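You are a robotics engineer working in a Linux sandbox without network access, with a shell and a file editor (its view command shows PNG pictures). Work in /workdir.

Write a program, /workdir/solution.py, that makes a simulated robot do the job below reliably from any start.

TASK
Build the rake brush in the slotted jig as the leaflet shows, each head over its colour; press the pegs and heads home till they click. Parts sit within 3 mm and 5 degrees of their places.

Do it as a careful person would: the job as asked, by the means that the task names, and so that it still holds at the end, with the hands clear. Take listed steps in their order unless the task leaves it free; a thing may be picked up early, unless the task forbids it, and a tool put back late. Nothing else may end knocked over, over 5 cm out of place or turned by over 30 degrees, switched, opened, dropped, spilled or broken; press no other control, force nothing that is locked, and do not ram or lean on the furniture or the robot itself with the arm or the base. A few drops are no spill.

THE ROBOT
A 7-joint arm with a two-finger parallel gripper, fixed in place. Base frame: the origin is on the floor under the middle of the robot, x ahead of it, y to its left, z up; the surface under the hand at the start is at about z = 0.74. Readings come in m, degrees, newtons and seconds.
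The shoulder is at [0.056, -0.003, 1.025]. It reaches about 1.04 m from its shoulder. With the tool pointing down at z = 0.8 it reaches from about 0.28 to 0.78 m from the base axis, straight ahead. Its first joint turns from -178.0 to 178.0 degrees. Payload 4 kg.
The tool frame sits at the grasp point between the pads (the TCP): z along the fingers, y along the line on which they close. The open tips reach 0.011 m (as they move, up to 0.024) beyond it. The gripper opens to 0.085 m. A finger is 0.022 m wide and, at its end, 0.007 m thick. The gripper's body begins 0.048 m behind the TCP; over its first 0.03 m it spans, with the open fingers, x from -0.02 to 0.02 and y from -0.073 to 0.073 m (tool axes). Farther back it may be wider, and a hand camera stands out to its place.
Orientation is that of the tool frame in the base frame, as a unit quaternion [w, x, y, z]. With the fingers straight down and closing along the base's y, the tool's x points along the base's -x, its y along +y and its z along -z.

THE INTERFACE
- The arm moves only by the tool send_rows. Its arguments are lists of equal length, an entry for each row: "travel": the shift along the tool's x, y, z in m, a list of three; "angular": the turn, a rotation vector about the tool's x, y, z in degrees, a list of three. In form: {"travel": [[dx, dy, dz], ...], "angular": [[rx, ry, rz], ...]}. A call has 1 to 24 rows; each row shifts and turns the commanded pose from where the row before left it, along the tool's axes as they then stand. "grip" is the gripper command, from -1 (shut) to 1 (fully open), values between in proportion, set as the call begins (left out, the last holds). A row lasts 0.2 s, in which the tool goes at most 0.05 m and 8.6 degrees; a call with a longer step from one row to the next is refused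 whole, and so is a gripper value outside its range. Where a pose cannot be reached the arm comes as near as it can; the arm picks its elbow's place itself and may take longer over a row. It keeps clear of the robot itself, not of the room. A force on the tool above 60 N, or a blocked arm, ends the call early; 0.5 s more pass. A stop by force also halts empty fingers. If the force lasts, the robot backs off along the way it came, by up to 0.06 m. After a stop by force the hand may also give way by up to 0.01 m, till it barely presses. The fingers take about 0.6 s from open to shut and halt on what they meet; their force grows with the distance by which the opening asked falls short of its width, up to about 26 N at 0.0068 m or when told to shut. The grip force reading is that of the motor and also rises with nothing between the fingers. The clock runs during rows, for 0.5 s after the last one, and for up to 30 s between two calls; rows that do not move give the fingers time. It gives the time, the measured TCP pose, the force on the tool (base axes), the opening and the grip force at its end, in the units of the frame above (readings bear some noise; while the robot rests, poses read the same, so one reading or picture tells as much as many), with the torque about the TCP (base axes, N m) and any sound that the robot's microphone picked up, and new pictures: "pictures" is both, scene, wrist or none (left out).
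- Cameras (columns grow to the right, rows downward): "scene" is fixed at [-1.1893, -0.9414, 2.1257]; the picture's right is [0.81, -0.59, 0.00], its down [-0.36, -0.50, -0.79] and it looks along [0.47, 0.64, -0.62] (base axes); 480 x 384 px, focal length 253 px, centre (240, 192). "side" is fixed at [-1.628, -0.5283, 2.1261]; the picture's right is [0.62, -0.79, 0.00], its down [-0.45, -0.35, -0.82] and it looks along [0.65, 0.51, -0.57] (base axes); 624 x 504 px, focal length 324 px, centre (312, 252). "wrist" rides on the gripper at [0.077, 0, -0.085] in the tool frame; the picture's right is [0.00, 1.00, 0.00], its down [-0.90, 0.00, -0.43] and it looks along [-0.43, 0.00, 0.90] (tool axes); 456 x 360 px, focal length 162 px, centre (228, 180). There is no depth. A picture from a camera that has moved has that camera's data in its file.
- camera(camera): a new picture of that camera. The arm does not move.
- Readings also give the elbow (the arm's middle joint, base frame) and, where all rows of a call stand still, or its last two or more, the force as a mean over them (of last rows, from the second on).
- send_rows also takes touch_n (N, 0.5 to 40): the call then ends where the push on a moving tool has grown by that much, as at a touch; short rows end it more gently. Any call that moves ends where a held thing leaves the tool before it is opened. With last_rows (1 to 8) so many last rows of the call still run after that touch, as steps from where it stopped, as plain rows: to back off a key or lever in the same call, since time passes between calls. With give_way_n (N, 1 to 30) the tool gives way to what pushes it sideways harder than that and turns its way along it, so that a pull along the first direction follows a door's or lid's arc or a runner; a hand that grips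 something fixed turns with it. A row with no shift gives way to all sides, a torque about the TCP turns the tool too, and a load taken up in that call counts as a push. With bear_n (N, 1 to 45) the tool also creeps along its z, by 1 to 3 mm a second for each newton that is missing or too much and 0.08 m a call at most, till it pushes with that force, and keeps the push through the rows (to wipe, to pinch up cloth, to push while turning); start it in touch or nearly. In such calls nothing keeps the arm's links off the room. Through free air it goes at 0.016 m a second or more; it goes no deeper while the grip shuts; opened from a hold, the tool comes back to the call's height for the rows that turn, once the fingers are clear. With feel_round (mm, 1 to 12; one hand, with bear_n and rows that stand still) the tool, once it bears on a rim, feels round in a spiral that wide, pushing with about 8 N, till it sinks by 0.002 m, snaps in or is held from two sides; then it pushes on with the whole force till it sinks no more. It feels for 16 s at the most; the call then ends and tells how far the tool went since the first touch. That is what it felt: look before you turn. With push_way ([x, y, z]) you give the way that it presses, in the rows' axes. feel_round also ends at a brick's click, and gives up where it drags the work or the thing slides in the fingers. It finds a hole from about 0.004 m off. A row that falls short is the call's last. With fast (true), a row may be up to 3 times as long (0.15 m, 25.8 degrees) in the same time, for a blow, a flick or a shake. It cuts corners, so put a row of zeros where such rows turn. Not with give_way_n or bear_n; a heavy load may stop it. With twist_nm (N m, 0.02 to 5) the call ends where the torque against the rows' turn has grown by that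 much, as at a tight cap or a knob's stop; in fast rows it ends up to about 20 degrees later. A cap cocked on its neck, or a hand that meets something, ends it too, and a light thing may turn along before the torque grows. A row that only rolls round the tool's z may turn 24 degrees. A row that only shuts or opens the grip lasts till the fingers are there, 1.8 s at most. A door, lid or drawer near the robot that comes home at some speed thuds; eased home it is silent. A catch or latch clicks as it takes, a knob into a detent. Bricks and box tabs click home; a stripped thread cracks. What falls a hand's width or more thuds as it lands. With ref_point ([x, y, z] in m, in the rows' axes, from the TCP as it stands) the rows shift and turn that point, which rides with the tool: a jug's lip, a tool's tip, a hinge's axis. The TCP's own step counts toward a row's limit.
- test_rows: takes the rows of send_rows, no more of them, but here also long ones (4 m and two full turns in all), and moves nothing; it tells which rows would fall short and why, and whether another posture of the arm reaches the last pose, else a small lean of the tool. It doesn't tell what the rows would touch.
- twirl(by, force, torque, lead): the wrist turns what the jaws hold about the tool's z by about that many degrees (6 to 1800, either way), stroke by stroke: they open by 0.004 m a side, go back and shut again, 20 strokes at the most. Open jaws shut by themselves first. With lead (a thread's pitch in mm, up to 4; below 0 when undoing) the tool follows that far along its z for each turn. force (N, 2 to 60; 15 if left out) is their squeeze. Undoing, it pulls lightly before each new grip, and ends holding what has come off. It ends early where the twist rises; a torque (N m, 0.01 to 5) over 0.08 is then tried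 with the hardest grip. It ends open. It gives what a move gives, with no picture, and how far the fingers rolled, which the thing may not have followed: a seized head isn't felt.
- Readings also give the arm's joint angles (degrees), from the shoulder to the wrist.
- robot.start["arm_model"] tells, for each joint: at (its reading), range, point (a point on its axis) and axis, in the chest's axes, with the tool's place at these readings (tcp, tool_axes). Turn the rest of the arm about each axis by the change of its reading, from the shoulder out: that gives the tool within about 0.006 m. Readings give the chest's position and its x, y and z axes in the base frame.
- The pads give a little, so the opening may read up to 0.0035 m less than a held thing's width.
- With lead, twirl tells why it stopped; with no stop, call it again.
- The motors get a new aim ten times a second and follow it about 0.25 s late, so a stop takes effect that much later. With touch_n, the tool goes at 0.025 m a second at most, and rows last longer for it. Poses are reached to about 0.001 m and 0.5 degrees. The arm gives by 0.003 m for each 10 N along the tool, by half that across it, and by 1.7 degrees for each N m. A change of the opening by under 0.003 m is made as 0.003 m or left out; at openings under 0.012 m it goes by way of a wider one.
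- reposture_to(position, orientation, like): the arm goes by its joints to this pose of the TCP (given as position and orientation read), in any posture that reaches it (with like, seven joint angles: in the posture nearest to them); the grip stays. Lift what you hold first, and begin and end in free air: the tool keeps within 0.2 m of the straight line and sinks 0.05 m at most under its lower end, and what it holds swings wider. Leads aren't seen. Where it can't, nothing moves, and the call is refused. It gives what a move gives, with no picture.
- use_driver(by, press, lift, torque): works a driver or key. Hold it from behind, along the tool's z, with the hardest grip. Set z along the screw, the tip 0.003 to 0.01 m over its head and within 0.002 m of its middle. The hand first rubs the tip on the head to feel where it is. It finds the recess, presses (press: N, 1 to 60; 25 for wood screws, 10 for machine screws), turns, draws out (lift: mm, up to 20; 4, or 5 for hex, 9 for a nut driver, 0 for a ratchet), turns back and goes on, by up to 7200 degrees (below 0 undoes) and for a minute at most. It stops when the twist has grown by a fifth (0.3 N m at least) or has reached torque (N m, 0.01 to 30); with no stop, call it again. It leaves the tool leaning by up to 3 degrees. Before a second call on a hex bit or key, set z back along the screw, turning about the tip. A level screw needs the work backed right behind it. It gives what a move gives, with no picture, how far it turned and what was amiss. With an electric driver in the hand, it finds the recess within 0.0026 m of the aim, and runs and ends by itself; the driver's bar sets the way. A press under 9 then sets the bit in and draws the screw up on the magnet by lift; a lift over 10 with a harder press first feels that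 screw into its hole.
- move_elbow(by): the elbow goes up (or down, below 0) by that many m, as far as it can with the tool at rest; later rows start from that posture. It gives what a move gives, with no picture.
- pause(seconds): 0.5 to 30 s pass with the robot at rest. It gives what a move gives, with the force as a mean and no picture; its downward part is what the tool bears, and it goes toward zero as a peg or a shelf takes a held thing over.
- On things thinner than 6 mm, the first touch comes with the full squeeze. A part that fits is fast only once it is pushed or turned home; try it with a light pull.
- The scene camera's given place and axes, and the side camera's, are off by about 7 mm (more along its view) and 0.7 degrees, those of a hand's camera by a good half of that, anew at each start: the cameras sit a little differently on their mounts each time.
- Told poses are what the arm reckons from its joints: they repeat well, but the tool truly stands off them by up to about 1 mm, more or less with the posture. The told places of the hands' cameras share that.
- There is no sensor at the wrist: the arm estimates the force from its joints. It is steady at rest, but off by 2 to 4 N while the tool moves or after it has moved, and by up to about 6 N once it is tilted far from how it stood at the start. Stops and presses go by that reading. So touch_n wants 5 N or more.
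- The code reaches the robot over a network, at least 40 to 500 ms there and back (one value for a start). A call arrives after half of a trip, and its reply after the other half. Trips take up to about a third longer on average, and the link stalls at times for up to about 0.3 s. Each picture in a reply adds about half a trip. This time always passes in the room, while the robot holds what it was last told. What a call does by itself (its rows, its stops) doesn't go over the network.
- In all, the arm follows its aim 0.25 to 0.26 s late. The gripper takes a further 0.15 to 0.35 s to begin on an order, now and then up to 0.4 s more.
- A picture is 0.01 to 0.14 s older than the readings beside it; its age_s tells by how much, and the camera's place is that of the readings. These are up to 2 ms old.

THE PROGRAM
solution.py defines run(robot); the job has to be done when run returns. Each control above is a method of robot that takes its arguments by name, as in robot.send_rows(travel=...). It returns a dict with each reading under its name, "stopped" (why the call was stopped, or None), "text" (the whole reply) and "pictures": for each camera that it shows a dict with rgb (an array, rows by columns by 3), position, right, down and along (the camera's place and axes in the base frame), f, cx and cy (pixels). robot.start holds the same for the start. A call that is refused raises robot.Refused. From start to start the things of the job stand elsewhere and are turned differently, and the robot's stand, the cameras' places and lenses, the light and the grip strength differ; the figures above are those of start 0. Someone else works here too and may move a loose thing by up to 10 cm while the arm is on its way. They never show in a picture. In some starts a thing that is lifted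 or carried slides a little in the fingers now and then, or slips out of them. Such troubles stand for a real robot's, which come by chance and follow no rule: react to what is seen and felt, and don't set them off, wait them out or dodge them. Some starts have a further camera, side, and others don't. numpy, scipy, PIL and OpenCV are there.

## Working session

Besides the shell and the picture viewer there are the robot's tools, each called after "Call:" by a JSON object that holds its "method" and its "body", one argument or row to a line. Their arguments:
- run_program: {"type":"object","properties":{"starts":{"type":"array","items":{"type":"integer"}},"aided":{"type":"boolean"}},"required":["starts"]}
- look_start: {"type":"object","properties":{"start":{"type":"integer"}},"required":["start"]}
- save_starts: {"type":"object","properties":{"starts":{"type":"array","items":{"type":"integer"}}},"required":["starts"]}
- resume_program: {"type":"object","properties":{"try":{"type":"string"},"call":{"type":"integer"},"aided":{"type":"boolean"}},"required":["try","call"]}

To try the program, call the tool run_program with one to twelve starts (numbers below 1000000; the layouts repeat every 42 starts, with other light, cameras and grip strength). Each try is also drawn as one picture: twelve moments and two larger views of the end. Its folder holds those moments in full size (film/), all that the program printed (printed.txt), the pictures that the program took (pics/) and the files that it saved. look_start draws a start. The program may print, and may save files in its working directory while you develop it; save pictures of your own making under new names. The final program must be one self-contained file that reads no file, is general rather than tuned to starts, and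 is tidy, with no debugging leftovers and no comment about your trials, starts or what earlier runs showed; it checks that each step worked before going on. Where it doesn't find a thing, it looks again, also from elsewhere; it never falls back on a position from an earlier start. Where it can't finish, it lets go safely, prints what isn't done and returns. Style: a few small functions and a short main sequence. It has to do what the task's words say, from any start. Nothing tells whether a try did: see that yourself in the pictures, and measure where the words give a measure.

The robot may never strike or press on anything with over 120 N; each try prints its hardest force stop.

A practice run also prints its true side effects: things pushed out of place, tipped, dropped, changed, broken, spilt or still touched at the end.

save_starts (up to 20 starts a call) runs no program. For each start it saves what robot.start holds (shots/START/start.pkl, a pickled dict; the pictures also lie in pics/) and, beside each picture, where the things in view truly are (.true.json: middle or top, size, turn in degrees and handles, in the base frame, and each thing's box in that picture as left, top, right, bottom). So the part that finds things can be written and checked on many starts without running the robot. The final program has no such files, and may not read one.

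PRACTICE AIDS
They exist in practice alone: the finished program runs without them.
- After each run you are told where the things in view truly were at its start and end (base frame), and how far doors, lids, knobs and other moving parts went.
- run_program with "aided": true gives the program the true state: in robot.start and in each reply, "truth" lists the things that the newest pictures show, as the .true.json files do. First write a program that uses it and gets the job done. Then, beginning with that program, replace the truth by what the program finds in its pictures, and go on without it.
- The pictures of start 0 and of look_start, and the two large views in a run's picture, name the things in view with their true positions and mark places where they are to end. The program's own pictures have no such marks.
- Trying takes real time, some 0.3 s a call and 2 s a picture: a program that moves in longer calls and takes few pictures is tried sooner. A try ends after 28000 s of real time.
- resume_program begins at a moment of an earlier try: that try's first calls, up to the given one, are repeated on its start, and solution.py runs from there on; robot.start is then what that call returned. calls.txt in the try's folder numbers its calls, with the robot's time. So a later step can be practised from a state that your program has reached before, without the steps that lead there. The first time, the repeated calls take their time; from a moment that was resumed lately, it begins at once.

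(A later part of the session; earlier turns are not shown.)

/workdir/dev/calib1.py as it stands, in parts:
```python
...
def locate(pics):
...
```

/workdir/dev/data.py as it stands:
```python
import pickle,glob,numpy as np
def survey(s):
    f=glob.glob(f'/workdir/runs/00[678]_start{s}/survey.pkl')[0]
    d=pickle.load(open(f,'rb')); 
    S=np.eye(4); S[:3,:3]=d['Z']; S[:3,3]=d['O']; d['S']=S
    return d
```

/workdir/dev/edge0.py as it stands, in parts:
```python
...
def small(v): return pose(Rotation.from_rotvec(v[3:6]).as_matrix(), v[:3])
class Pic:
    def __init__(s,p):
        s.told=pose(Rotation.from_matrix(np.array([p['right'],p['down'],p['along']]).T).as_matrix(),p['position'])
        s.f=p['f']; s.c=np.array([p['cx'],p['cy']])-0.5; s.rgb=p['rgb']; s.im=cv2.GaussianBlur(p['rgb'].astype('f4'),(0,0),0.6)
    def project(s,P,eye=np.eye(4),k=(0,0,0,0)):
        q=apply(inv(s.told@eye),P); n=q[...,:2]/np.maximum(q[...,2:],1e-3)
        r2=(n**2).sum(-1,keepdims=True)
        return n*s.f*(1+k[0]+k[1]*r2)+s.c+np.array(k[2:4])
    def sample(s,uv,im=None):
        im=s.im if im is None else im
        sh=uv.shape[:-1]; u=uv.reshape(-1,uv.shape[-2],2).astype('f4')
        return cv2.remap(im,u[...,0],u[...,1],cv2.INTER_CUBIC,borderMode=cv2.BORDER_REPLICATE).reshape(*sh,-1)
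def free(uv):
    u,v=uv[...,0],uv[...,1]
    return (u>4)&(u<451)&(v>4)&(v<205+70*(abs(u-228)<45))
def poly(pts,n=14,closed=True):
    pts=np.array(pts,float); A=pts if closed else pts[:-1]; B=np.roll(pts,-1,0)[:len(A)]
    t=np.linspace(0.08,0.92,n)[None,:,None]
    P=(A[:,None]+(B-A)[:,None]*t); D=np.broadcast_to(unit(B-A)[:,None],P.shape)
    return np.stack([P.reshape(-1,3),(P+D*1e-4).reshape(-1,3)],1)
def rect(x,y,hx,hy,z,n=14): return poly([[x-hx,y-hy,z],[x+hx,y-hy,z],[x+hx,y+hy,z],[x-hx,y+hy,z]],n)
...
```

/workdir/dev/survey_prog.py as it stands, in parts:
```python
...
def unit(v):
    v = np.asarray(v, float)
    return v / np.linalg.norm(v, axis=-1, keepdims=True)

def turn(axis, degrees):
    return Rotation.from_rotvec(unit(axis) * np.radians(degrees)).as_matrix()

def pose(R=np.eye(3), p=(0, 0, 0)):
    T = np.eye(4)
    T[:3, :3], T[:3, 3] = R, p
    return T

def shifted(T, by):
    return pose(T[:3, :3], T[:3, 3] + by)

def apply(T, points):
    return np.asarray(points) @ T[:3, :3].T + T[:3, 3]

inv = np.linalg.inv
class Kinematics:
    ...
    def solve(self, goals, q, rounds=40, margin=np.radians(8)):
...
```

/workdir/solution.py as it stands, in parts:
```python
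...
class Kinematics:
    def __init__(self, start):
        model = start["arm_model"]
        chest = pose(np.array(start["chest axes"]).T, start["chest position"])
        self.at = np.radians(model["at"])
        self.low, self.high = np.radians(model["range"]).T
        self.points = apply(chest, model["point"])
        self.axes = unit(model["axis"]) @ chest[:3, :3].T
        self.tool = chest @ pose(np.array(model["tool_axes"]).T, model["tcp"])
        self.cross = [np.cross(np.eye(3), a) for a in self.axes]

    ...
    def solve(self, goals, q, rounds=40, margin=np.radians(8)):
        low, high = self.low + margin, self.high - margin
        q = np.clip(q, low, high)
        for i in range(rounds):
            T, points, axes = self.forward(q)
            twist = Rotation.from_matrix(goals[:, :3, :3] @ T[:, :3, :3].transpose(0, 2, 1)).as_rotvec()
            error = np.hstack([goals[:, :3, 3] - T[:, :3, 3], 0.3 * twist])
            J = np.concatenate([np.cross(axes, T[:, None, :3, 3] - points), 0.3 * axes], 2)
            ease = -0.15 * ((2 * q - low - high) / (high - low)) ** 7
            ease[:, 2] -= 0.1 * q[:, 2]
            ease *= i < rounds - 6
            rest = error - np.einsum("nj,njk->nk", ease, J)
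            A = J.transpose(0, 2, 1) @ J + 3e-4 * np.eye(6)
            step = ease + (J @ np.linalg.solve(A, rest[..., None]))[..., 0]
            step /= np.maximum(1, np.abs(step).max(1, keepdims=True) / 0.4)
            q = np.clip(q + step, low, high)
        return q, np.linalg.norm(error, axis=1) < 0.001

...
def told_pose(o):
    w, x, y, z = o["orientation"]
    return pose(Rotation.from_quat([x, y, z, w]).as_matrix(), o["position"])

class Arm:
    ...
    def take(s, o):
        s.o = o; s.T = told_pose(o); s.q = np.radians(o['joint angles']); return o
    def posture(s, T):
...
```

View /workdir/view/m.png

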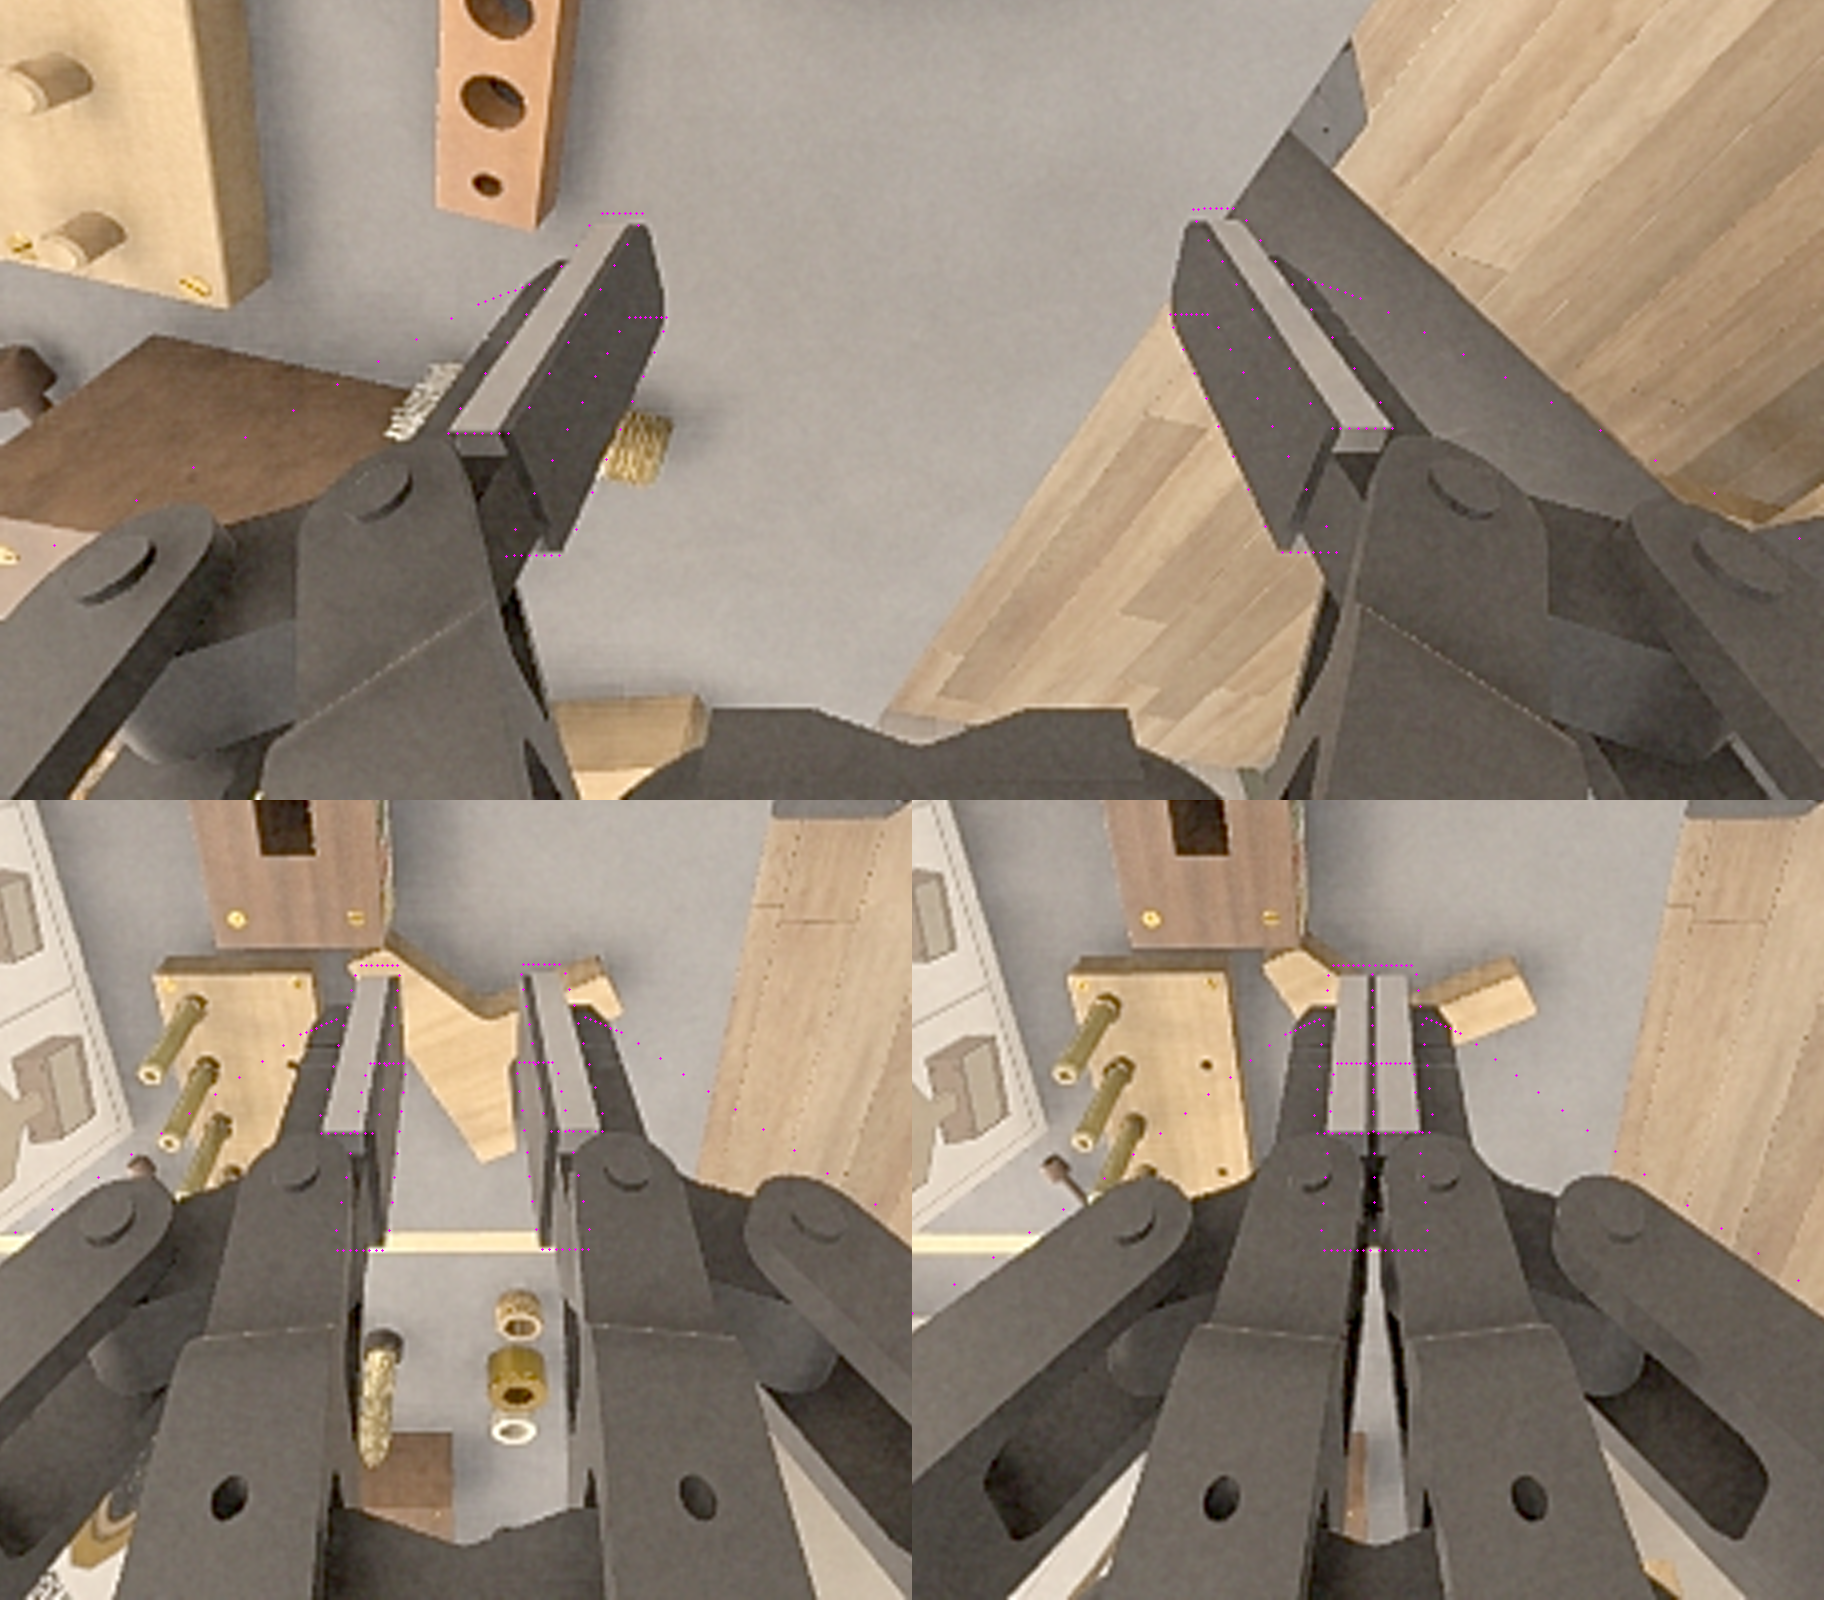

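```bash
cd /workdir/dev; cat > calib2.py <<'EOF'
from edge0 import *
from data import *
from calib1 import locate
import sys
MOUNT=pose(turn(Y,-25.5)@turn(Z,90),[0.077,0,-0.0845])
def tip(w): return 0.011+np.sqrt(.0575**2-(.037-(.0854-w)/2)**2)-.044
def measure2(pic,uv2,reach,sign):
    uv=uv2[:,0]; t=unit(uv2[:,1]-uv+1e-12); n=np.stack([t[:,1],-t[:,0]],1)
    o=np.arange(-reach-1,reach+1.01,0.25)
    pr=np.mean([pic.sample(np.clip(uv[:,None]+o[None,:,None]*n[:,None]+k*t[:,None],-9,999)) for k in (-0.7,0,0.7)],0)
    d=pr[:,4:]-pr[:,:-4]; g=np.linalg.norm(d,axis=2)*(d[...,0]*sign[:,None]>=0); oo=o[2:-2]
    i=np.argmax((g*np.exp(-0.5*(oo/reach)**2))[:,1:-1],1)+1; r=np.arange(len(i))
    for _ in range(3): i=np.clip(i+np.sign((g[r,i+1]>g[r,i])*1-(g[r,i-1]>g[r,i])*1),1,g.shape[1]-2)
    a,b,c=g[r,i-1],g[r,i],g[r,i+1]
    off=oo[i]+0.25*np.clip(0.5*(a-c)/np.minimum(a-2*b+c,-1e-6),-1,1)
    return uv+off[:,None]*n,n,(b>4)
names='x y z yaw e0 e1 e2 e3 e4 e5 kf k1 cx cy jh ah bh th fin fout fbase'.split()
X0=np.array([0]*14+[.046,.018,.012,0.0005,0.001,0.0075,0.0375])
def shape(x):
    parts=[(rect(0,0,.037,.058,x[14],10),0),(rect(0,0,.0114,.0135,x[14],4),-1),(rect(.045,.19,.04,.1,x[15],12),1),(rect(.03,-.19,.025,.1,x[16],12),1)]+[(rect(-0.04,y,0.14,.009,x[17],12)[np.r_[12:24,36:48]],1) for y in (.32,-.32)]
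    return np.vstack([p for p,_ in parts]),np.concatenate([[s]*len(p) for p,s in parts])
def fingers(x,w):
    t=tip(w); P=[]
    for s in (1,-1):
        a,b=sorted([s*(w/2+x[18]),s*(w/2+x[19])])
        P.append(poly([[0.011,a,t-0.008],[0.011,a,t-x[20]],[0.011,b,t-x[20]],[0.011,b,t-0.008]],5,False))
    return np.vstack(P)
def calibrate(pics,ws,S0,sig,x=None,reaches=(8,5,3,2,1.5,1.5),fw=1):
    x=X0.copy() if x is None else x.copy(); sign=np.r_[shape(x)[1],[1]*30]; ns=len(sign)-30
    def proj(x):
        S=S0@pose(turn(Z,np.degrees(x[3])),x[:3]); P=apply(S,shape(x)[0]); e=small(x[4:10]); k=(x[10],x[11],x[12]*100,x[13]*100)
        return [p.project(np.vstack([P,apply(p.told@inv(MOUNT),fingers(x,w))]),e,k) for p,w in zip(pics,ws)]
    fi=np.nonzero(sig)[0]
    for reach in reaches:
        U=proj(x); M=[measure2(p,u,reach,sign*SGN) for p,u in zip(pics,U)]
        isf=np.arange(len(sign))>=ns
        ok=np.concatenate([m[2]&(free(u[:,0])|isf) for m,u in zip(M,U)]); m,n=[np.vstack([a[k] for a in M])[ok] for k in (0,1)]
        isf=np.tile(isf,len(pics))[ok]
        res=lambda x: ((np.vstack(proj(x))[ok,0]-m)*n).sum(1)
        r0=res(x); J=np.stack([(res(x+1e-5*np.eye(len(x))[i])-r0)/1e-5 for i in fi],1); dx=np.zeros(len(fi))
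        for it in range(10):
            sc=max(0.3,reach/4)*(2 if it<3 else 1); r=r0+J@dx; w=np.where(isf,fw,1)/(1+(r/sc)**2)**2/0.7**2
            dx=-np.linalg.solve(J.T@(w[:,None]*J)+np.diag(1/sig[fi]**2),J.T@(w*r0)+(x-X0)[fi]/sig[fi]**2)
        x[fi]+=dx
    return x,np.median(abs(r[~isf])),np.median(abs(r[isf]))
SGN=-1
if __name__=='__main__':
    sig=np.array([.02,.02,.005,.05,.01,.01,.015,.02,.02,.02,.01,0,0,0,0,0,0,0,0,0,0])
    out=[]
    for s in range(20):
        d=survey(s); pics=[Pic(l['pic']) for l in d['log']]
        S0=shifted(d['S'],d['Z']@[-0.002,0,0])
        x,e1,e2=calibrate(pics,[0.085]*len(pics),S0,sig,fw=0.1)
        sg=sig.copy(); sg[11:14]=0.01; sg[14:]=0.003; sg[2]=0; x[2]=0
        x2,e3,e4=calibrate(pics,[0.085]*len(pics),S0,sg,x,(1.5,1.5))
        print(s,np.round([e1,e2,e3,e4],2),np.round(x2*1000,1).tolist()); out.append(x2)
    print(dict(zip(names,zip(np.round(np.mean(out,0)*1000,2).tolist(),np.round(np.std(out,0)*1000,2).tolist()))))
EOF
time python3 calib2.py
```

```text
0 [0.91 0.84 0.85 0.15] [0.5, -5.9, 0.0, -12.8, 3.7, -1.0, 6.6, 4.5, 9.7, 15.5, -1.3, -0.1, 5.3, -6.5, 47.5, 18.0, 12.7, 0.1, -0.1, 7.6, 37.9]
1 [0.88 0.34 0.72 0.18] [2.1, 3.3, 0.0, 14.1, -4.8, -3.5, -7.4, -3.7, 4.2, -2.9, 25.1, -1.8, 3.3, 2.3, 44.1, 16.2, 15.8, 1.2, 0.6, 8.1, 36.0]
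2 [0.85 0.11 0.92 0.21] [5.8, -5.4, 0.0, -0.4, 3.5, -0.8, 2.5, 20.5, 0.4, 5.7, 3.4, -1.2, 1.9, -5.9, 46.5, 19.1, 10.5, 0.7, 0.9, 6.4, 36.9]
3 [0.67 0.35 0.69 0.25] [-3.0, 0.8, 0.0, -12.2, -1.3, 1.3, 0.4, 2.9, 0.1, -6.6, -0.2, -0.4, 1.3, 1.2, 46.6, 19.2, 9.7, 1.7, 1.1, 8.0, 36.1]
4 [0.77 0.4  0.87 0.63] [-4.2, -1.2, 0.0, -18.2, -2.9, 4.9, 1.9, 14.5, 12.3, -1.4, -9.2, -0.5, 0.0, -2.7, 44.7, 19.3, 11.8, 0.6, 0.3, 6.6, 37.9]
5 [0.77 0.26 0.78 0.18] [-2.9, 5.3, 0.0, 3.8, 1.8, -0.9, -3.8, -13.2, -20.6, -3.9, 8.4, 7.8, -9.7, -4.1, 47.7, 14.2, 12.5, 0.3, 1.7, 8.5, 39.7]
6 [0.76 0.83 0.53 0.14] [-3.2, -0.2, 0.0, -11.6, 1.7, 2.1, 0.5, 6.1, -1.9, 1.3, 1.6, 3.0, 11.6, 1.4, 45.0, 19.7, 13.1, -0.8, 1.4, 8.6, 37.0]
7 [0.67 0.09 0.74 0.05] [-1.5, 5.4, 0.0, 17.4, -2.3, -0.4, 3.3, -3.9, -1.3, -7.7, 2.0, -0.2, -1.9, -0.8, 46.6, 18.5, 11.1, 0.6, 1.7, 6.9, 37.5]
8 [0.94 1.1  0.9  0.3 ] [-3.4, 0.8, 0.0, 9.4, -0.8, 0.8, 4.9, 0.4, 1.2, 7.5, -7.4, -4.6, -5.8, -5.6, 46.6, 20.1, 10.5, 0.7, 0.4, 7.3, 37.3]
9 [0.95 0.84 0.81 0.15] [0.2, 0.6, 0.0, 21.3, -1.2, -0.9, -1.1, 10.9, 2.4, -9.5, 1.8, -2.5, -6.2, -5.3, 44.1, 18.7, 13.7, 2.3, 2.2, 9.3, 35.7]
10 [0.83 1.03 0.88 0.2 ] [-3.0, 0.6, 0.0, 0.7, -3.1, -0.4, 0.4, -7.0, 0.9, 2.9, -13.6, 1.1, 0.9, 3.7, 47.8, 17.3, 10.0, 1.2, 2.5, 9.7, 37.9]
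11 [0.82 0.54 0.69 0.27] [0.3, 0.2, 0.0, 18.7, 2.4, -2.0, -3.0, -0.2, -4.3, -3.9, 2.3, 0.2, -3.4, -4.9, 42.9, 18.4, 14.2, 1.0, 0.9, 8.0, 36.8]
12 [0.77 0.34 0.73 0.25] [-0.5, -0.1, 0.0, 18.5, -0.2, 3.4, 2.1, 2.9, 1.4, -0.6, -10.5, 0.2, 1.7, 4.1, 45.3, 17.1, 11.9, 1.2, 2.0, 8.7, 38.7]
13 [1.04 0.23 0.94 0.16] [-7.6, -0.4, 0.0, -10.7, -3.1, 4.2, 4.5, 12.3, 5.2, 2.7, 1.6, 6.7, -1.4, 6.3, 45.5, 17.2, 10.1, 1.4, 1.4, 7.8, 39.4]
14 [0.89 1.34 0.79 0.25] [0.1, 0.4, 0.0, 19.0, -1.4, 0.5, -5.2, -0.6, -7.4, -8.8, 12.8, -1.3, -4.5, -3.6, 44.1, 20.1, 13.6, -1.2, 2.1, 7.4, 36.9]
15 [0.82 0.77 0.91 0.29] [1.4, 0.3, 0.0, -11.5, 3.2, 0.6, 2.5, -2.4, -9.6, -0.3, -2.1, -2.4, -4.1, -0.9, 43.1, 18.3, 13.6, 2.4, 0.3, 7.1, 36.8]
16 [0.85 1.22 0.79 0.58] [-1.8, 0.2, 0.0, 20.7, 1.7, -2.7, -3.3, -0.2, -0.1, -3.4, 6.0, -3.2, 5.8, 2.1, 46.4, 19.1, 10.4, 0.8, 1.1, 6.4, 36.2]
17 [0.96 0.59 0.68 0.23] [-1.0, -1.2, 0.0, -2.3, 2.1, -3.9, -4.5, -5.5, -5.8, -1.8, 10.6, -3.0, 2.6, -24.0, 44.6, 17.9, 15.5, 1.2, 0.4, 7.6, 35.6]
18 [0.88 1.27 0.88 0.13] [-1.3, 0.4, 0.0, 1.7, 2.1, -3.7, -6.7, -8.1, -9.3, -2.9, 10.2, 5.2, 0.5, -11.0, 45.8, 18.6, 13.1, 1.1, 1.6, 9.0, 35.6]
19 [0.72 1.86 0.68 0.14] [-9.1, 1.4, 0.0, -3.5, -0.2, 0.8, 0.3, -0.4, -1.4, -0.2, -2.6, -0.6, -1.2, -3.1, 48.6, 20.3, 9.7, 0.0, 0.4, 5.2, 38.3]
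{'x': (-1.61, 3.19), 'y': (0.27, 2.64), 'z': (0.0, 0.0), 'yaw': (3.11, 13.04), 'e0': (0.04, 2.46), 'e1': (-0.07, 2.42), 'e2': (-0.25, 3.88), 'e3': (1.5, 8.01), 'e4': (-1.2, 7.04), 'e5': (-0.92, 5.76), 'kf': (1.94, 8.72), 'k1': (0.13, 3.18), 'cx': (-0.17, 4.71), 'cy': (-2.86, 6.42), 'jh': (45.67, 1.55), 'ah': (18.37, 1.43), 'bh': (12.18, 1.85), 'th': (0.82, 0.88), 'fin': (1.14, 0.72), 'fout': (7.71, 1.07), 'fbase': (37.21, 1.18)}
real	0m10.839s
user	0m10.678s
sys	0m0.196s
```

```bash
cd /workdir/dev; sed -i 's/^SGN=-1/SGN=1/' calib2.py; python3 calib2.py | cut -c1-700
```

```text
0 [0.19 0.18 0.18 0.05] [-1.3, -0.2, 0.0, 0.6, 0.5, -0.6, 14.5, 0.9, -9.2, 9.6, -0.2, -0.1, -0.9, 0.2, 43.7, 16.0, 9.3, -0.2, 0.5, 5.5, 38.3]
1 [0.2  0.18 0.19 0.08] [-0.4, -1.2, 0.0, -0.3, -0.5, -0.3, -3.5, 0.1, 5.1, -5.3, 1.4, -0.9, 1.5, 0.3, 45.8, 18.1, 11.7, 1.1, 1.3, 6.6, 37.4]
2 [0.25 0.45 0.29 0.13] [-2.3, 0.0, 0.0, 1.6, -2.3, -0.9, 3.3, -1.6, -0.0, 0.9, 2.8, -6.6, -0.1, 2.2, 47.0, 19.7, 13.1, -1.0, 0.0, 5.4, 35.5]
3 [0.18 0.12 0.17 0.06] [-0.2, 0.5, 0.0, 1.1, -1.4, -1.8, 0.3, 2.5, -0.1, -5.6, 1.7, 0.0, 0.6, 1.4, 45.7, 18.1, 11.6, 0.6, 1.3, 6.5, 38.6]
4 [0.2  0.19 0.18 0.07] [-0.6, 0.1, 0.0, 1.1, -1.5, -1.5, 4.9, -0.1, -4.3, -2.2, 1.6, -0.2, -0.7, 2.6, 46.2, 18.3, 12.5, -1.6, 0.8, 6.2, 39.5]
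5 [0.15 0.17 0.15 0.06] [-1.1, -0.2, 0.0, -0.5, -1.0, -1.8, -7.2, -1.2, -4.0, 0.3, 2.0, -0.2, -0.6, 2.6, 45.6, 17.7, 11.7, 0.2, 0.8, 6.0, 39.2]
6 [0.17 0.1  0.16 0.05] [0.0, 0.7, 0.0, 1.3, 1.0, -1.9, 2.2, 5.3, -0.3, 1.0, 0.4, 0.0, 1.3, -0.9, 45.9, 18.1, 11.5, 0.9, 0.4, 7.1, 37.6]
7 [0.21 0.2  0.19 0.06] [-0.6, -0.6, 0.0, 0.2, 3.1, -0.3, 4.0, -2.5, 0.9, -6.2, 1.6, -0.5, -0.4, 2.6, 46.1, 17.8, 11.6, 0.4, 1.5, 7.0, 38.5]
8 [0.17 0.76 0.17 0.05] [-0.2, 0.0, 0.0, 0.8, -0.8, 2.7, 3.7, -2.9, 7.0, -3.3, 1.3, 0.1, 0.1, 2.5, 45.9, 17.8, 11.5, 2.9, 1.7, 7.0, 37.8]
9 [0.19 0.67 0.18 0.05] [1.2, 1.0, 0.0, 2.7, -1.1, -1.6, -3.1, 7.2, 3.7, -10.8, -2.2, -0.4, 0.2, 0.7, 46.2, 18.5, 12.6, 0.2, 1.7, 6.9, 37.6]
10 [0.19 0.69 0.18 0.07] [-0.1, 0.5, 0.0, 3.1, -3.4, -2.0, 0.3, -7.0, 1.6, 3.1, 1.0, -0.2, -0.4, 1.7, 45.1, 17.1, 10.6, 2.3, 1.6, 6.8, 37.0]
11 [0.15 0.68 0.16 0.04] [0.5, 0.1, 0.0, 0.8, 0.7, -2.0, -6.5, -5.4, 0.5, -0.3, 0.6, 0.2, -2.3, 0.1, 46.2, 18.5, 12.1, 2.1, 1.7, 7.0, 37.8]
12 [0.19 0.33 0.19 0.05] [-0.9, -0.1, 0.0, 1.3, -0.3, 2.3, -0.8, -0.9, 1.4, -2.0, -0.2, 0.1, 0.4, 1.2, 46.1, 18.1, 11.6, 1.4, 1.3, 6.6, 38.5]
13 [0.19 0.99 0.18 0.06] [-0.6, -0.5, 0.0, -0.2, -2.4, -5.9, 7.1, 0.9, -3.7, 4.7, -0.4, -0.5, -1.3, 4.7, 47.7, 19.5, 13.4, 1.3, 1.5, 6.8, 36.5]
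14 [0.16 0.54 0.15 0.06] [0.2, -0.2, 0.0, 0.3, -3.4, 2.6, -5.9, 0.4, 0.7, -3.1, 1.1, -0.2, -1.3, 3.1, 46.5, 18.6, 12.4, 1.0, 1.6, 7.0, 38.6]
15 [0.18 0.44 0.18 0.05] [1.2, 0.7, 0.0, 1.8, 1.3, 0.8, -3.3, -4.5, -2.6, 2.1, -0.7, 0.3, 1.5, 0.4, 45.3, 17.6, 11.5, 0.6, 1.7, 7.0, 37.0]
16 [0.17 0.81 0.16 0.04] [-0.7, 0.3, 0.0, 1.9, -0.5, -3.0, -3.6, 1.8, 2.9, -2.1, -0.5, -0.4, 0.7, 1.2, 47.5, 19.8, 13.4, -0.1, 1.5, 6.8, 35.9]
17 [0.18 0.58 0.18 0.08] [0.5, -0.2, 0.0, 0.8, -0.7, -1.8, -5.4, -0.4, -2.6, 2.1, 1.3, 0.1, 0.4, 1.5, 46.4, 18.5, 12.3, 1.4, 1.7, 7.0, 38.2]
18 [0.24 0.37 0.22 0.08] [-2.4, 0.0, 0.0, 0.8, -1.7, 0.6, -8.0, 2.0, 3.8, 0.1, 3.8, 2.6, 5.1, 0.5, 44.2, 15.7, 9.0, 1.7, 1.6, 6.9, 38.9]
19 [0.24 0.18 0.24 0.07] [0.3, 0.5, 0.0, 2.1, 1.6, 2.9, 2.2, -0.8, -4.0, 0.5, 0.7, -0.1, -0.5, 2.0, 46.3, 18.4, 12.5, 0.3, 1.8, 7.4, 37.9]
{'x': (-0.37, 0.93), 'y': (0.07, 0.49), 'z': (0.0, 0.0), 'yaw': (1.05, 0.94), 'e0': (-0.65, 1.62), 'e1': (-0.68, 2.13), 'e2': (-0.24, 5.48), 'e3': (-0.31, 3.25), 'e4': (-0.15, 3.74), 'e5': (-0.83, 4.3), 'kf': (0.86, 1.31), 'k1': (-0.35, 1.58), 'cx': (0.16, 1.47), 'cy': (1.53, 1.27), 'jh': (45.97, 0.92), 'ah': (18.1, 1.01), 'bh': (11.79, 1.12), 'th': (0.78, 1.04), 'fin': (1.29, 0.51), 'fout': (6.68, 0.51), 'fbase': (37.81, 1.02)}
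```

```bash
cd /workdir
mkdir -p dev/src; cd dev/src; cat > 10_base.py <<'EOF'
"""Builds the rake brush in its jig: stock, five canes, yoke, two pegs, five heads.

Lengths are in metres. Once the bench is found, everything is reckoned in the bench frame: origin on
the mat under the jig's slot, x away from the robot, y to its left, z up. A part's own frame has its
origin in the middle of its lower end and its z pointing up, as it stands in the finished brush.
"""
from collections import namedtuple
from itertools import product

import cv2
import numpy as np
from numpy.linalg import inv, norm
from scipy.spatial.transform import Rotation

X, Y, Z = np.eye(3)
DOWN = np.diag([-1.0, 1.0, -1.0])


class Trouble(Exception):
    """A step didn't work."""


# ---------------------------------------------------------------- poses and solids

def unit(v):
    return v / (norm(v, axis=-1, keepdims=True) + 1e-12)


def turn(axis, degrees):
    return Rotation.from_rotvec(np.multiply.outer(np.radians(degrees), unit(axis))).as_matrix()


def pose(R=np.eye(3), p=(0, 0, 0)):
    T = np.zeros(np.broadcast_shapes(np.shape(R)[:-2], np.shape(p)[:-1]) + (4, 4))
    T[..., :3, :3], T[..., :3, 3], T[..., 3, 3] = R, p, 1
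    return T


def nudged(x):
    """The pose of a shift x[:3] and a rotation vector x[3:6]."""
    return pose(Rotation.from_rotvec(x[3:6]).as_matrix(), x[:3])


def shifted(T, by):
    return pose(T[..., :3, :3], T[..., :3, 3] + by)


def raised(T, by):
    return shifted(T, np.multiply.outer(by, Z))


def apply(T, points):
    return np.asarray(points) @ T[:3, :3].T + T[:3, 3]


def angle_between(a, b):
    return np.degrees(np.arccos(np.clip(np.sum(unit(a) * unit(b), -1), -1, 1)))


def grid(*axes):
    return np.stack(np.meshgrid(*axes, indexing="ij"), -1)


Solid = namedtuple("Solid", "pose half round")


def box(centre, half, R=np.eye(3)):
    return Solid(pose(R, centre), np.array(half), False)


def rod(low, high, radius, x=0.0, y=0.0):
    return Solid(pose(p=(x, y, (low + high) / 2)), np.array([radius, radius, (high - low) / 2]), True)


def placed(T, solids):
    return [s._replace(pose=T @ s.pose) for s in solids]


def distance(points, solid):
    local = np.abs((points - solid.pose[:3, 3]) @ solid.pose[:3, :3])
    if solid.round:
        local[..., 0] = np.hypot(local[..., 0], local[..., 1])
        local[..., 1] = -1
    beyond = local - solid.half
    return norm(np.maximum(beyond, 0), axis=-1) + np.minimum(beyond.max(-1), 0)


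def balls_in(solids):
    """Balls (x, y, z, radius) that about fill these solids."""
    balls = []
    for s in solids:
        r = s.half.min()
        centres = grid(*[np.linspace(r - h, h - r, 1 + int(np.ceil(1.4 * (h - r) / r))) for h in s.half])
        balls += [(*c, r) for c in apply(s.pose, centres.reshape(-1, 3))]
    return np.array(balls).reshape(-1, 4)


def clearance(poses, balls, solids, enough=0.02):
    """For each pose, the least gap between the balls carried by it and the solids."""
    points = balls[:, :3] @ poses[:, :3, :3].transpose(0, 2, 1) + poses[:, None, :3, 3]
    gaps = np.full(points.shape[:2], enough)
    pad = balls[:, 3:] + enough
    low, high = points.min(0) - pad, points.max(0) + pad
    for s in solids:
        extent = np.abs(s.pose[:3, :3]) @ s.half
        near = np.all((low < s.pose[:3, 3] + extent) & (high > s.pose[:3, 3] - extent), 1)
        if near.any():
            gaps[:, near] = np.minimum(gaps[:, near], distance(points[:, near], s) - balls[near, 3])
    return gaps.min(1)


EOF
cat > 20_models.py <<'EOF'
# ---------------------------------------------------------------- the bench, the parts and the hand

MAT = box((0.1, 0, -0.1), (0.32, 1.2, 0.1))
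JIG = box((0, 0, 0.023), (0.037, 0.058, 0.023))
CANE_RACK = box((0.045, 0.19, 0.009), (0.04, 0.1, 0.009))
PIN_RACK = box((0.03, -0.19, 0.006), (0.025, 0.1, 0.006))
PINS = [rod(0.01, 0.022, 0.005, 0.03, -0.19 + 0.04 * i) for i in range(-2, 3)]
TAPES = [box((0.02, y, 0), (0.24, 0.009, 0.0006)) for y in (0.32, -0.32)]
OTHER_BAYS = [box((-0.11, -0.57, 0.035), (0.021, 0.2, 0.037)), box((-0.005, -0.585, 0.035), (0.035, 0.2, 0.037)),
              box((-0.11, 0.57, 0.012), (0.025, 0.203, 0.013)), box((-0.01, 0.6, 0.04), (0.03, 0.187, 0.04))]
LEAFLET = [box((0.102, 0, 0.06), (0.16, 0.212, 0.05), turn(Y, -58))]
OTHER_LEAFLETS = [pose(p=(0.13, 0.6, 0)), pose(p=(0.14, -0.61, 0))]

COLOURS = ["flax", "pine", "rush", "heather", "hemp"]
PITCH, PEG_PLACE = 0.022, 0.066

Kind = namedtuple("Kind", "name length width grippable solids")
STOCK = Kind("stock", 0.112, 0.026, (0.002, 0.062),
             [box((0, 0, 0.05), (0.011, 0.013, 0.05)), box((0, 0, 0.101), (0.011, 0.076, 0.011))]
             + [box((0, 0.038 * s, 0.0855), (0.011, 0.034, 0.01), turn(X, 21.5 * s)) for s in (1, -1)])
CANE = Kind("cane", 0.066, 0.012, (0.024, 0.065), [rod(0, 0.066, 0.006), rod(0.014, 0.02, 0.008)])
YOKE = Kind("yoke", 0.010, 0.022, (-0.075, 0.075), [box((0, 0, 0.005), (0.011, 0.076, 0.005))])
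PEG = Kind("peg", 0.041, 0.013, (0.027, 0.041), [rod(0, 0.027, 0.003), rod(0.027, 0.041, 0.0065)])
HEAD = Kind("head", 0.068, 0.0186, (0.004, 0.066), [rod(0, 0.068, 0.0095)])

FULL_OPENING = 0.085
CAMERA_MOUNT = pose(turn(Y, -25.5) @ turn(Z, 90), (0.077, 0, -0.0845))


def tip_reach(opening):
    """How far the finger tips stand beyond the TCP; they swing forward as they close."""
    return np.sqrt(0.0575 ** 2 - (opening / 2 - 0.0057) ** 2) - 0.033


def finger_solids(opening):
    y, z = opening / 2, tip_reach(opening)
    solids = []
    for s in (1, -1):
        solids += [box((0, s * (y + 0.0036), z - 0.0188), (0.011, 0.0036, 0.0188)),
                   box((0, s * (y + 0.0095), z - 0.027), (0.008, 0.0045, 0.015)),
                   box((0, s * (y + 0.013), z - 0.057), (0.018, 0.011, 0.017)),
                   box((0, s * (y + 0.026), z - 0.056), (0.0135, 0.012, 0.012))]
    return solids


def hand_balls(opening):
    """Balls for the fingers, the gripper's body, the camera and the wrist, in the tool frame."""
    y, z = opening / 2, tip_reach(opening)
    corners = [(a, s * (y + b), z - 0.001, 0.001) for a in np.linspace(-0.01, 0.01, 5) for b in (0.001, 0.006)
               for s in (1, -1)]
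    body = [(0, b, -0.066, 0.021) for b in np.linspace(-0.053, 0.053, 7)]
    body += [(0, 0, c, 0.042) for c in (-0.1, -0.125)] + [(0, 0, c, 0.049) for c in np.arange(-0.31, -0.14, 0.027)]
    camera = [(0.08, b, -0.098, 0.022) for b in (-0.012, 0.012)] + [(0.055, 0, -0.115, 0.022)]
    return np.vstack([balls_in(finger_solids(opening)), corners, body, camera])


EOF
cat > 30_arm.py <<'EOF'
# ---------------------------------------------------------------- the arm

class Kinematics:
    """Forward and inverse kinematics, for many postures at once."""

    def __init__(self, start, base):
        model = start["arm_model"]
        chest = base @ pose(np.array(start["chest axes"]).T, start["chest position"])
        self.base = base
        self.at = np.radians(model["at"])
        self.low, self.high = np.radians(model["range"]).T
        self.points = apply(chest, model["point"])
        self.axes = unit(np.array(model["axis"]) @ chest[:3, :3].T)
        self.tool = chest @ pose(Rotation.from_matrix(np.array(model["tool_axes"]).T).as_matrix(), model["tcp"])

    def forward(self, q):
        """The tool's poses, and a point on each joint's axis with that axis."""
        R, p = np.tile(np.eye(3), (len(q), 1, 1)), np.zeros((len(q), 3))
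        points, axes = [], []
        for point, axis, angle in zip(self.points, self.axes, (q - self.at).T):
            points.append(R @ point + p)
            axes.append(R @ axis)
            R = R @ Rotation.from_rotvec(angle[:, None] * axis).as_matrix()
            p = points[-1] - R @ point
        return pose(R, p) @ self.tool, np.stack(points, 1), np.stack(axes, 1)

    def solve(self, goals, q, rounds=30, upright=0.1):
        """Postures for the goals from the first guesses q, and which of them arrive."""
        low, high = self.low + np.radians(6), self.high - np.radians(6)
        q = np.clip(q, low, high)
        for i in range(rounds):
            T, points, axes = self.forward(q)
            twist = Rotation.from_matrix(goals[..., :3, :3] @ T[:, :3, :3].transpose(0, 2, 1)).as_rotvec()
            error = np.hstack([goals[..., :3, 3] - T[:, :3, 3], 0.3 * twist])
            J = np.concatenate([np.cross(axes, T[:, None, :3, 3] - points), 0.3 * axes], 2)
            ease = -0.15 * ((2 * q - low - high) / (high - low)) ** 7
            ease[:, 2] -= upright * q[:, 2]
            ease *= i < rounds - 8
            rest = error - np.einsum("nj,njk->nk", ease, J)
            step = ease + (J @ np.linalg.solve(J.transpose(0, 2, 1) @ J + 2e-4 * np.eye(6), rest[..., None]))[..., 0]
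            q = np.clip(q + step / np.maximum(1, np.abs(step).max(1, keepdims=True) / 0.4), low, high)
        return q, norm(error, axis=1) < 0.001

    def strain(self, q):
        """Grows as a posture nears a joint's limit, a stretched elbow or a straight wrist."""
        room = np.degrees(np.minimum(q - self.low, self.high - q))
        room[:, 3] = np.minimum(room[:, 3], np.degrees(q[:, 3]) - 15)
        straight = np.exp(-(np.degrees(q[:, 5]) / 18) ** 2)
        return 3 * np.exp(-np.maximum(room, 0) / 8).sum(1) + straight + 0.5 * q[:, 2] ** 2 + 0.1 * q[:, 4] ** 2

    def postures(self, goals, near):
        """For each goal the easiest posture, with its cost (infinite if there is none)."""
        wrist = apply(inv(self.base), goals[:, :3, 3] - 0.3 * goals[:, :3, 2])
        seeds = np.radians([(0, 35, 0, 85, j5, j6, j7) for j5, j6 in ((0, 60), (100, 60), (-100, 60), (0, -50))
                            for j7 in (-110, 0, 110)])
        q = np.tile(np.vstack([seeds, near]), (len(goals), 1, 1))
        q[:, :-1, 0] = np.arctan2(wrist[:, 1:2], wrist[:, :1] - 0.06)
        each = q.shape[1]
        q, arrives = self.solve(np.repeat(goals, each, 0), q.reshape(-1, 7))
        way = np.abs(q - np.repeat(np.broadcast_to(near, (len(goals), 7)), each, 0)).max(1)
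        cost = np.where(arrives & (np.abs(q[:, 2]) < 1.6), self.strain(q) + 0.25 * way, np.inf).reshape(-1, each)
        best = cost.argmin(1) + each * np.arange(len(goals))
        return q[best], cost.min(1)

    def gap(self, q, balls, solids):
        """The least gap that the hand with its load, and the forearm, keep in these postures."""
        T, points, _ = self.forward(q)
        forearm = np.linspace(points[:, 3], points[:, 5], 8).reshape(-1, 3)
        return min(clearance(T, balls, solids).min(),
                   clearance(pose(p=forearm), np.array([[0, 0, 0, 0.05]]), solids).min())


class Arm:
    """The robot, with its readings and moves given in the bench frame."""

    def __init__(self, robot):
        self.robot, self.reading = robot, robot.start
        self.load = np.zeros((0, 4))
        self.rebase(np.eye(4))

    def rebase(self, bench):
        self.base = inv(bench)
        self.kinematics = Kinematics(self.robot.start, self.base)
        self.note(self.reading)

    def note(self, reading):
        w, x, y, z = reading["orientation"]
        self.reading, self.opening = reading, reading["width"]
        self.tool = self.base @ pose(Rotation.from_quat([x, y, z, w]).as_matrix(), reading["position"])
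        self.q = np.radians(reading["joint angles"])
        return reading

    def balls(self):
        return np.vstack([hand_balls(self.opening), self.load])

    def rows(self, travel, angular, **options):
        return self.note(self.robot.send_rows(travel=np.array(travel, float).tolist(),
                                              angular=np.array(angular, float).tolist(), **options))

    def grip(self, opening):
        still = np.zeros((1, 3))
        return self.rows(still, still, grip=float(np.clip(2 * opening / FULL_OPENING - 1, -1, 1)))

    def line(self, goal, step=0.02, **options):
        """Moves the tool straight to the goal."""
        shift = goal[:3, 3] - self.tool[:3, 3]
        twist = Rotation.from_matrix(self.tool[:3, :3].T @ goal[:3, :3]).as_rotvec()
        count = int(np.clip(np.ceil(max(norm(shift) / step, np.degrees(norm(twist)) / 5)), 1, 24))
        axes = self.tool[:3, :3] @ Rotation.from_rotvec(np.outer(np.arange(count) / count, twist)).as_matrix()
        return self.rows(shift @ axes / count, [np.degrees(twist) / count] * count, **options)

    def settle(self, goal):
        """Takes out what is left between the tool and a goal close by."""
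        for _ in range(3):
            off = inv(self.tool) @ goal
            if norm(off[:3, 3]) < 0.0004 and Rotation.from_matrix(off[:3, :3]).magnitude() < 0.005:
                break
            self.line(goal, step=0.01)

    def route(self, q, lift):
        """Postures on the way to q that keep the tool over the straight line, lifted by so much."""
        count = int(np.ceil(np.abs(q - self.q).max() / np.radians(60)))
        share = np.linspace(0, 1, count + 1)[:, None]
        vias = self.q + share * (q - self.q)
        tools = self.kinematics.forward(vias)[0]
        tools[:, :3, 3] = tools[0, :3, 3] + share * (tools[-1, :3, 3] - tools[0, :3, 3]) + lift * Z
        pulled, arrives = self.kinematics.solve(tools, vias, rounds=16, upright=0)
        vias[:, 1] -= np.sign(vias[:, 1]) * lift / 0.6
        vias[arrives] = pulled[arrives]
        return np.vstack([vias if lift else vias[1:-1], q])

    def travel(self, q, solids):
        """Goes through free air to the posture q, no higher than it has to."""
        balls = self.balls()
        needed = min(0.015, 0.9 * self.kinematics.gap(np.array([self.q, q]), balls, solids))
        for lift in (0, 0.03, 0.06, 0.1, 0.15, 0.22, 0.3):
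            route = self.route(q, lift)
            path = np.linspace(np.vstack([self.q, route[:-1]]), route, 14)[1:].reshape(-1, 7)
            if self.kinematics.gap(path, balls, solids) >= needed:
                break
        else:
            raise Trouble("no free way for the arm")
        for via, tool in zip(route, inv(self.base) @ self.kinematics.forward(route)[0]):
            x, y, z, w = Rotation.from_matrix(tool[:3, :3]).as_quat()
            try:
                reading = self.note(self.robot.reposture_to(position=tool[:3, 3].tolist(), orientation=[w, x, y, z],
                                                            like=np.degrees(via).tolist()))
            except self.robot.Refused as refusal:
                raise Trouble(f"the arm refused a move: {refusal}")
            if reading["stopped"]:
                raise Trouble(f"the arm was stopped: {reading['stopped']}")


EOF
cd ..; python3 - <<'EOF'
# leaflet face geometry: fit plane from start 2 pictures
import sys,json; sys.path.insert(0,'/workdir/dev')
from edge0 import *
P='/workdir/runs/003_start2/pics/'
def ray(n,u,v):
    p=json.load(open(P+n+'_wrist.json')); return np.array(p['position']),unit(np.array(p['along'])+(u-228)/p['f']*np.array(p['right'])+(v-180)/p['f']*np.array(p['down']))
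def tri(rs):
    A=sum(np.eye(3)-np.outer(d,d) for o,d in rs); b=sum((np.eye(3)-np.outer(d,d))@o for o,d in rs); return np.linalg.solve(A,b)
print('top right',tri([ray('004',1055-912,196),ray('007',1480-1368,204),ray('009',173,555-360),ray('011',542-456,555-360),ray('020',104,976-720)]))
print('top left',tri([ray('004',1221-912,196),ray('007',1711-1368,202),ray('011',824-456,555-360),ray('013',1190-912,555-360),ray('020',355,975-720)]))
print('bottom right',tri([ray('004',1029-912,55),ray('020',26,757-720),ray('023',606-456,757-720)]))
EOF
```

```text
top right [ 0.82097755 -0.2013288   1.00514893]
top left [0.88808552 0.22919673 1.01026753]
bottom right [ 0.50207792 -0.01524766  0.9796398 ]
```

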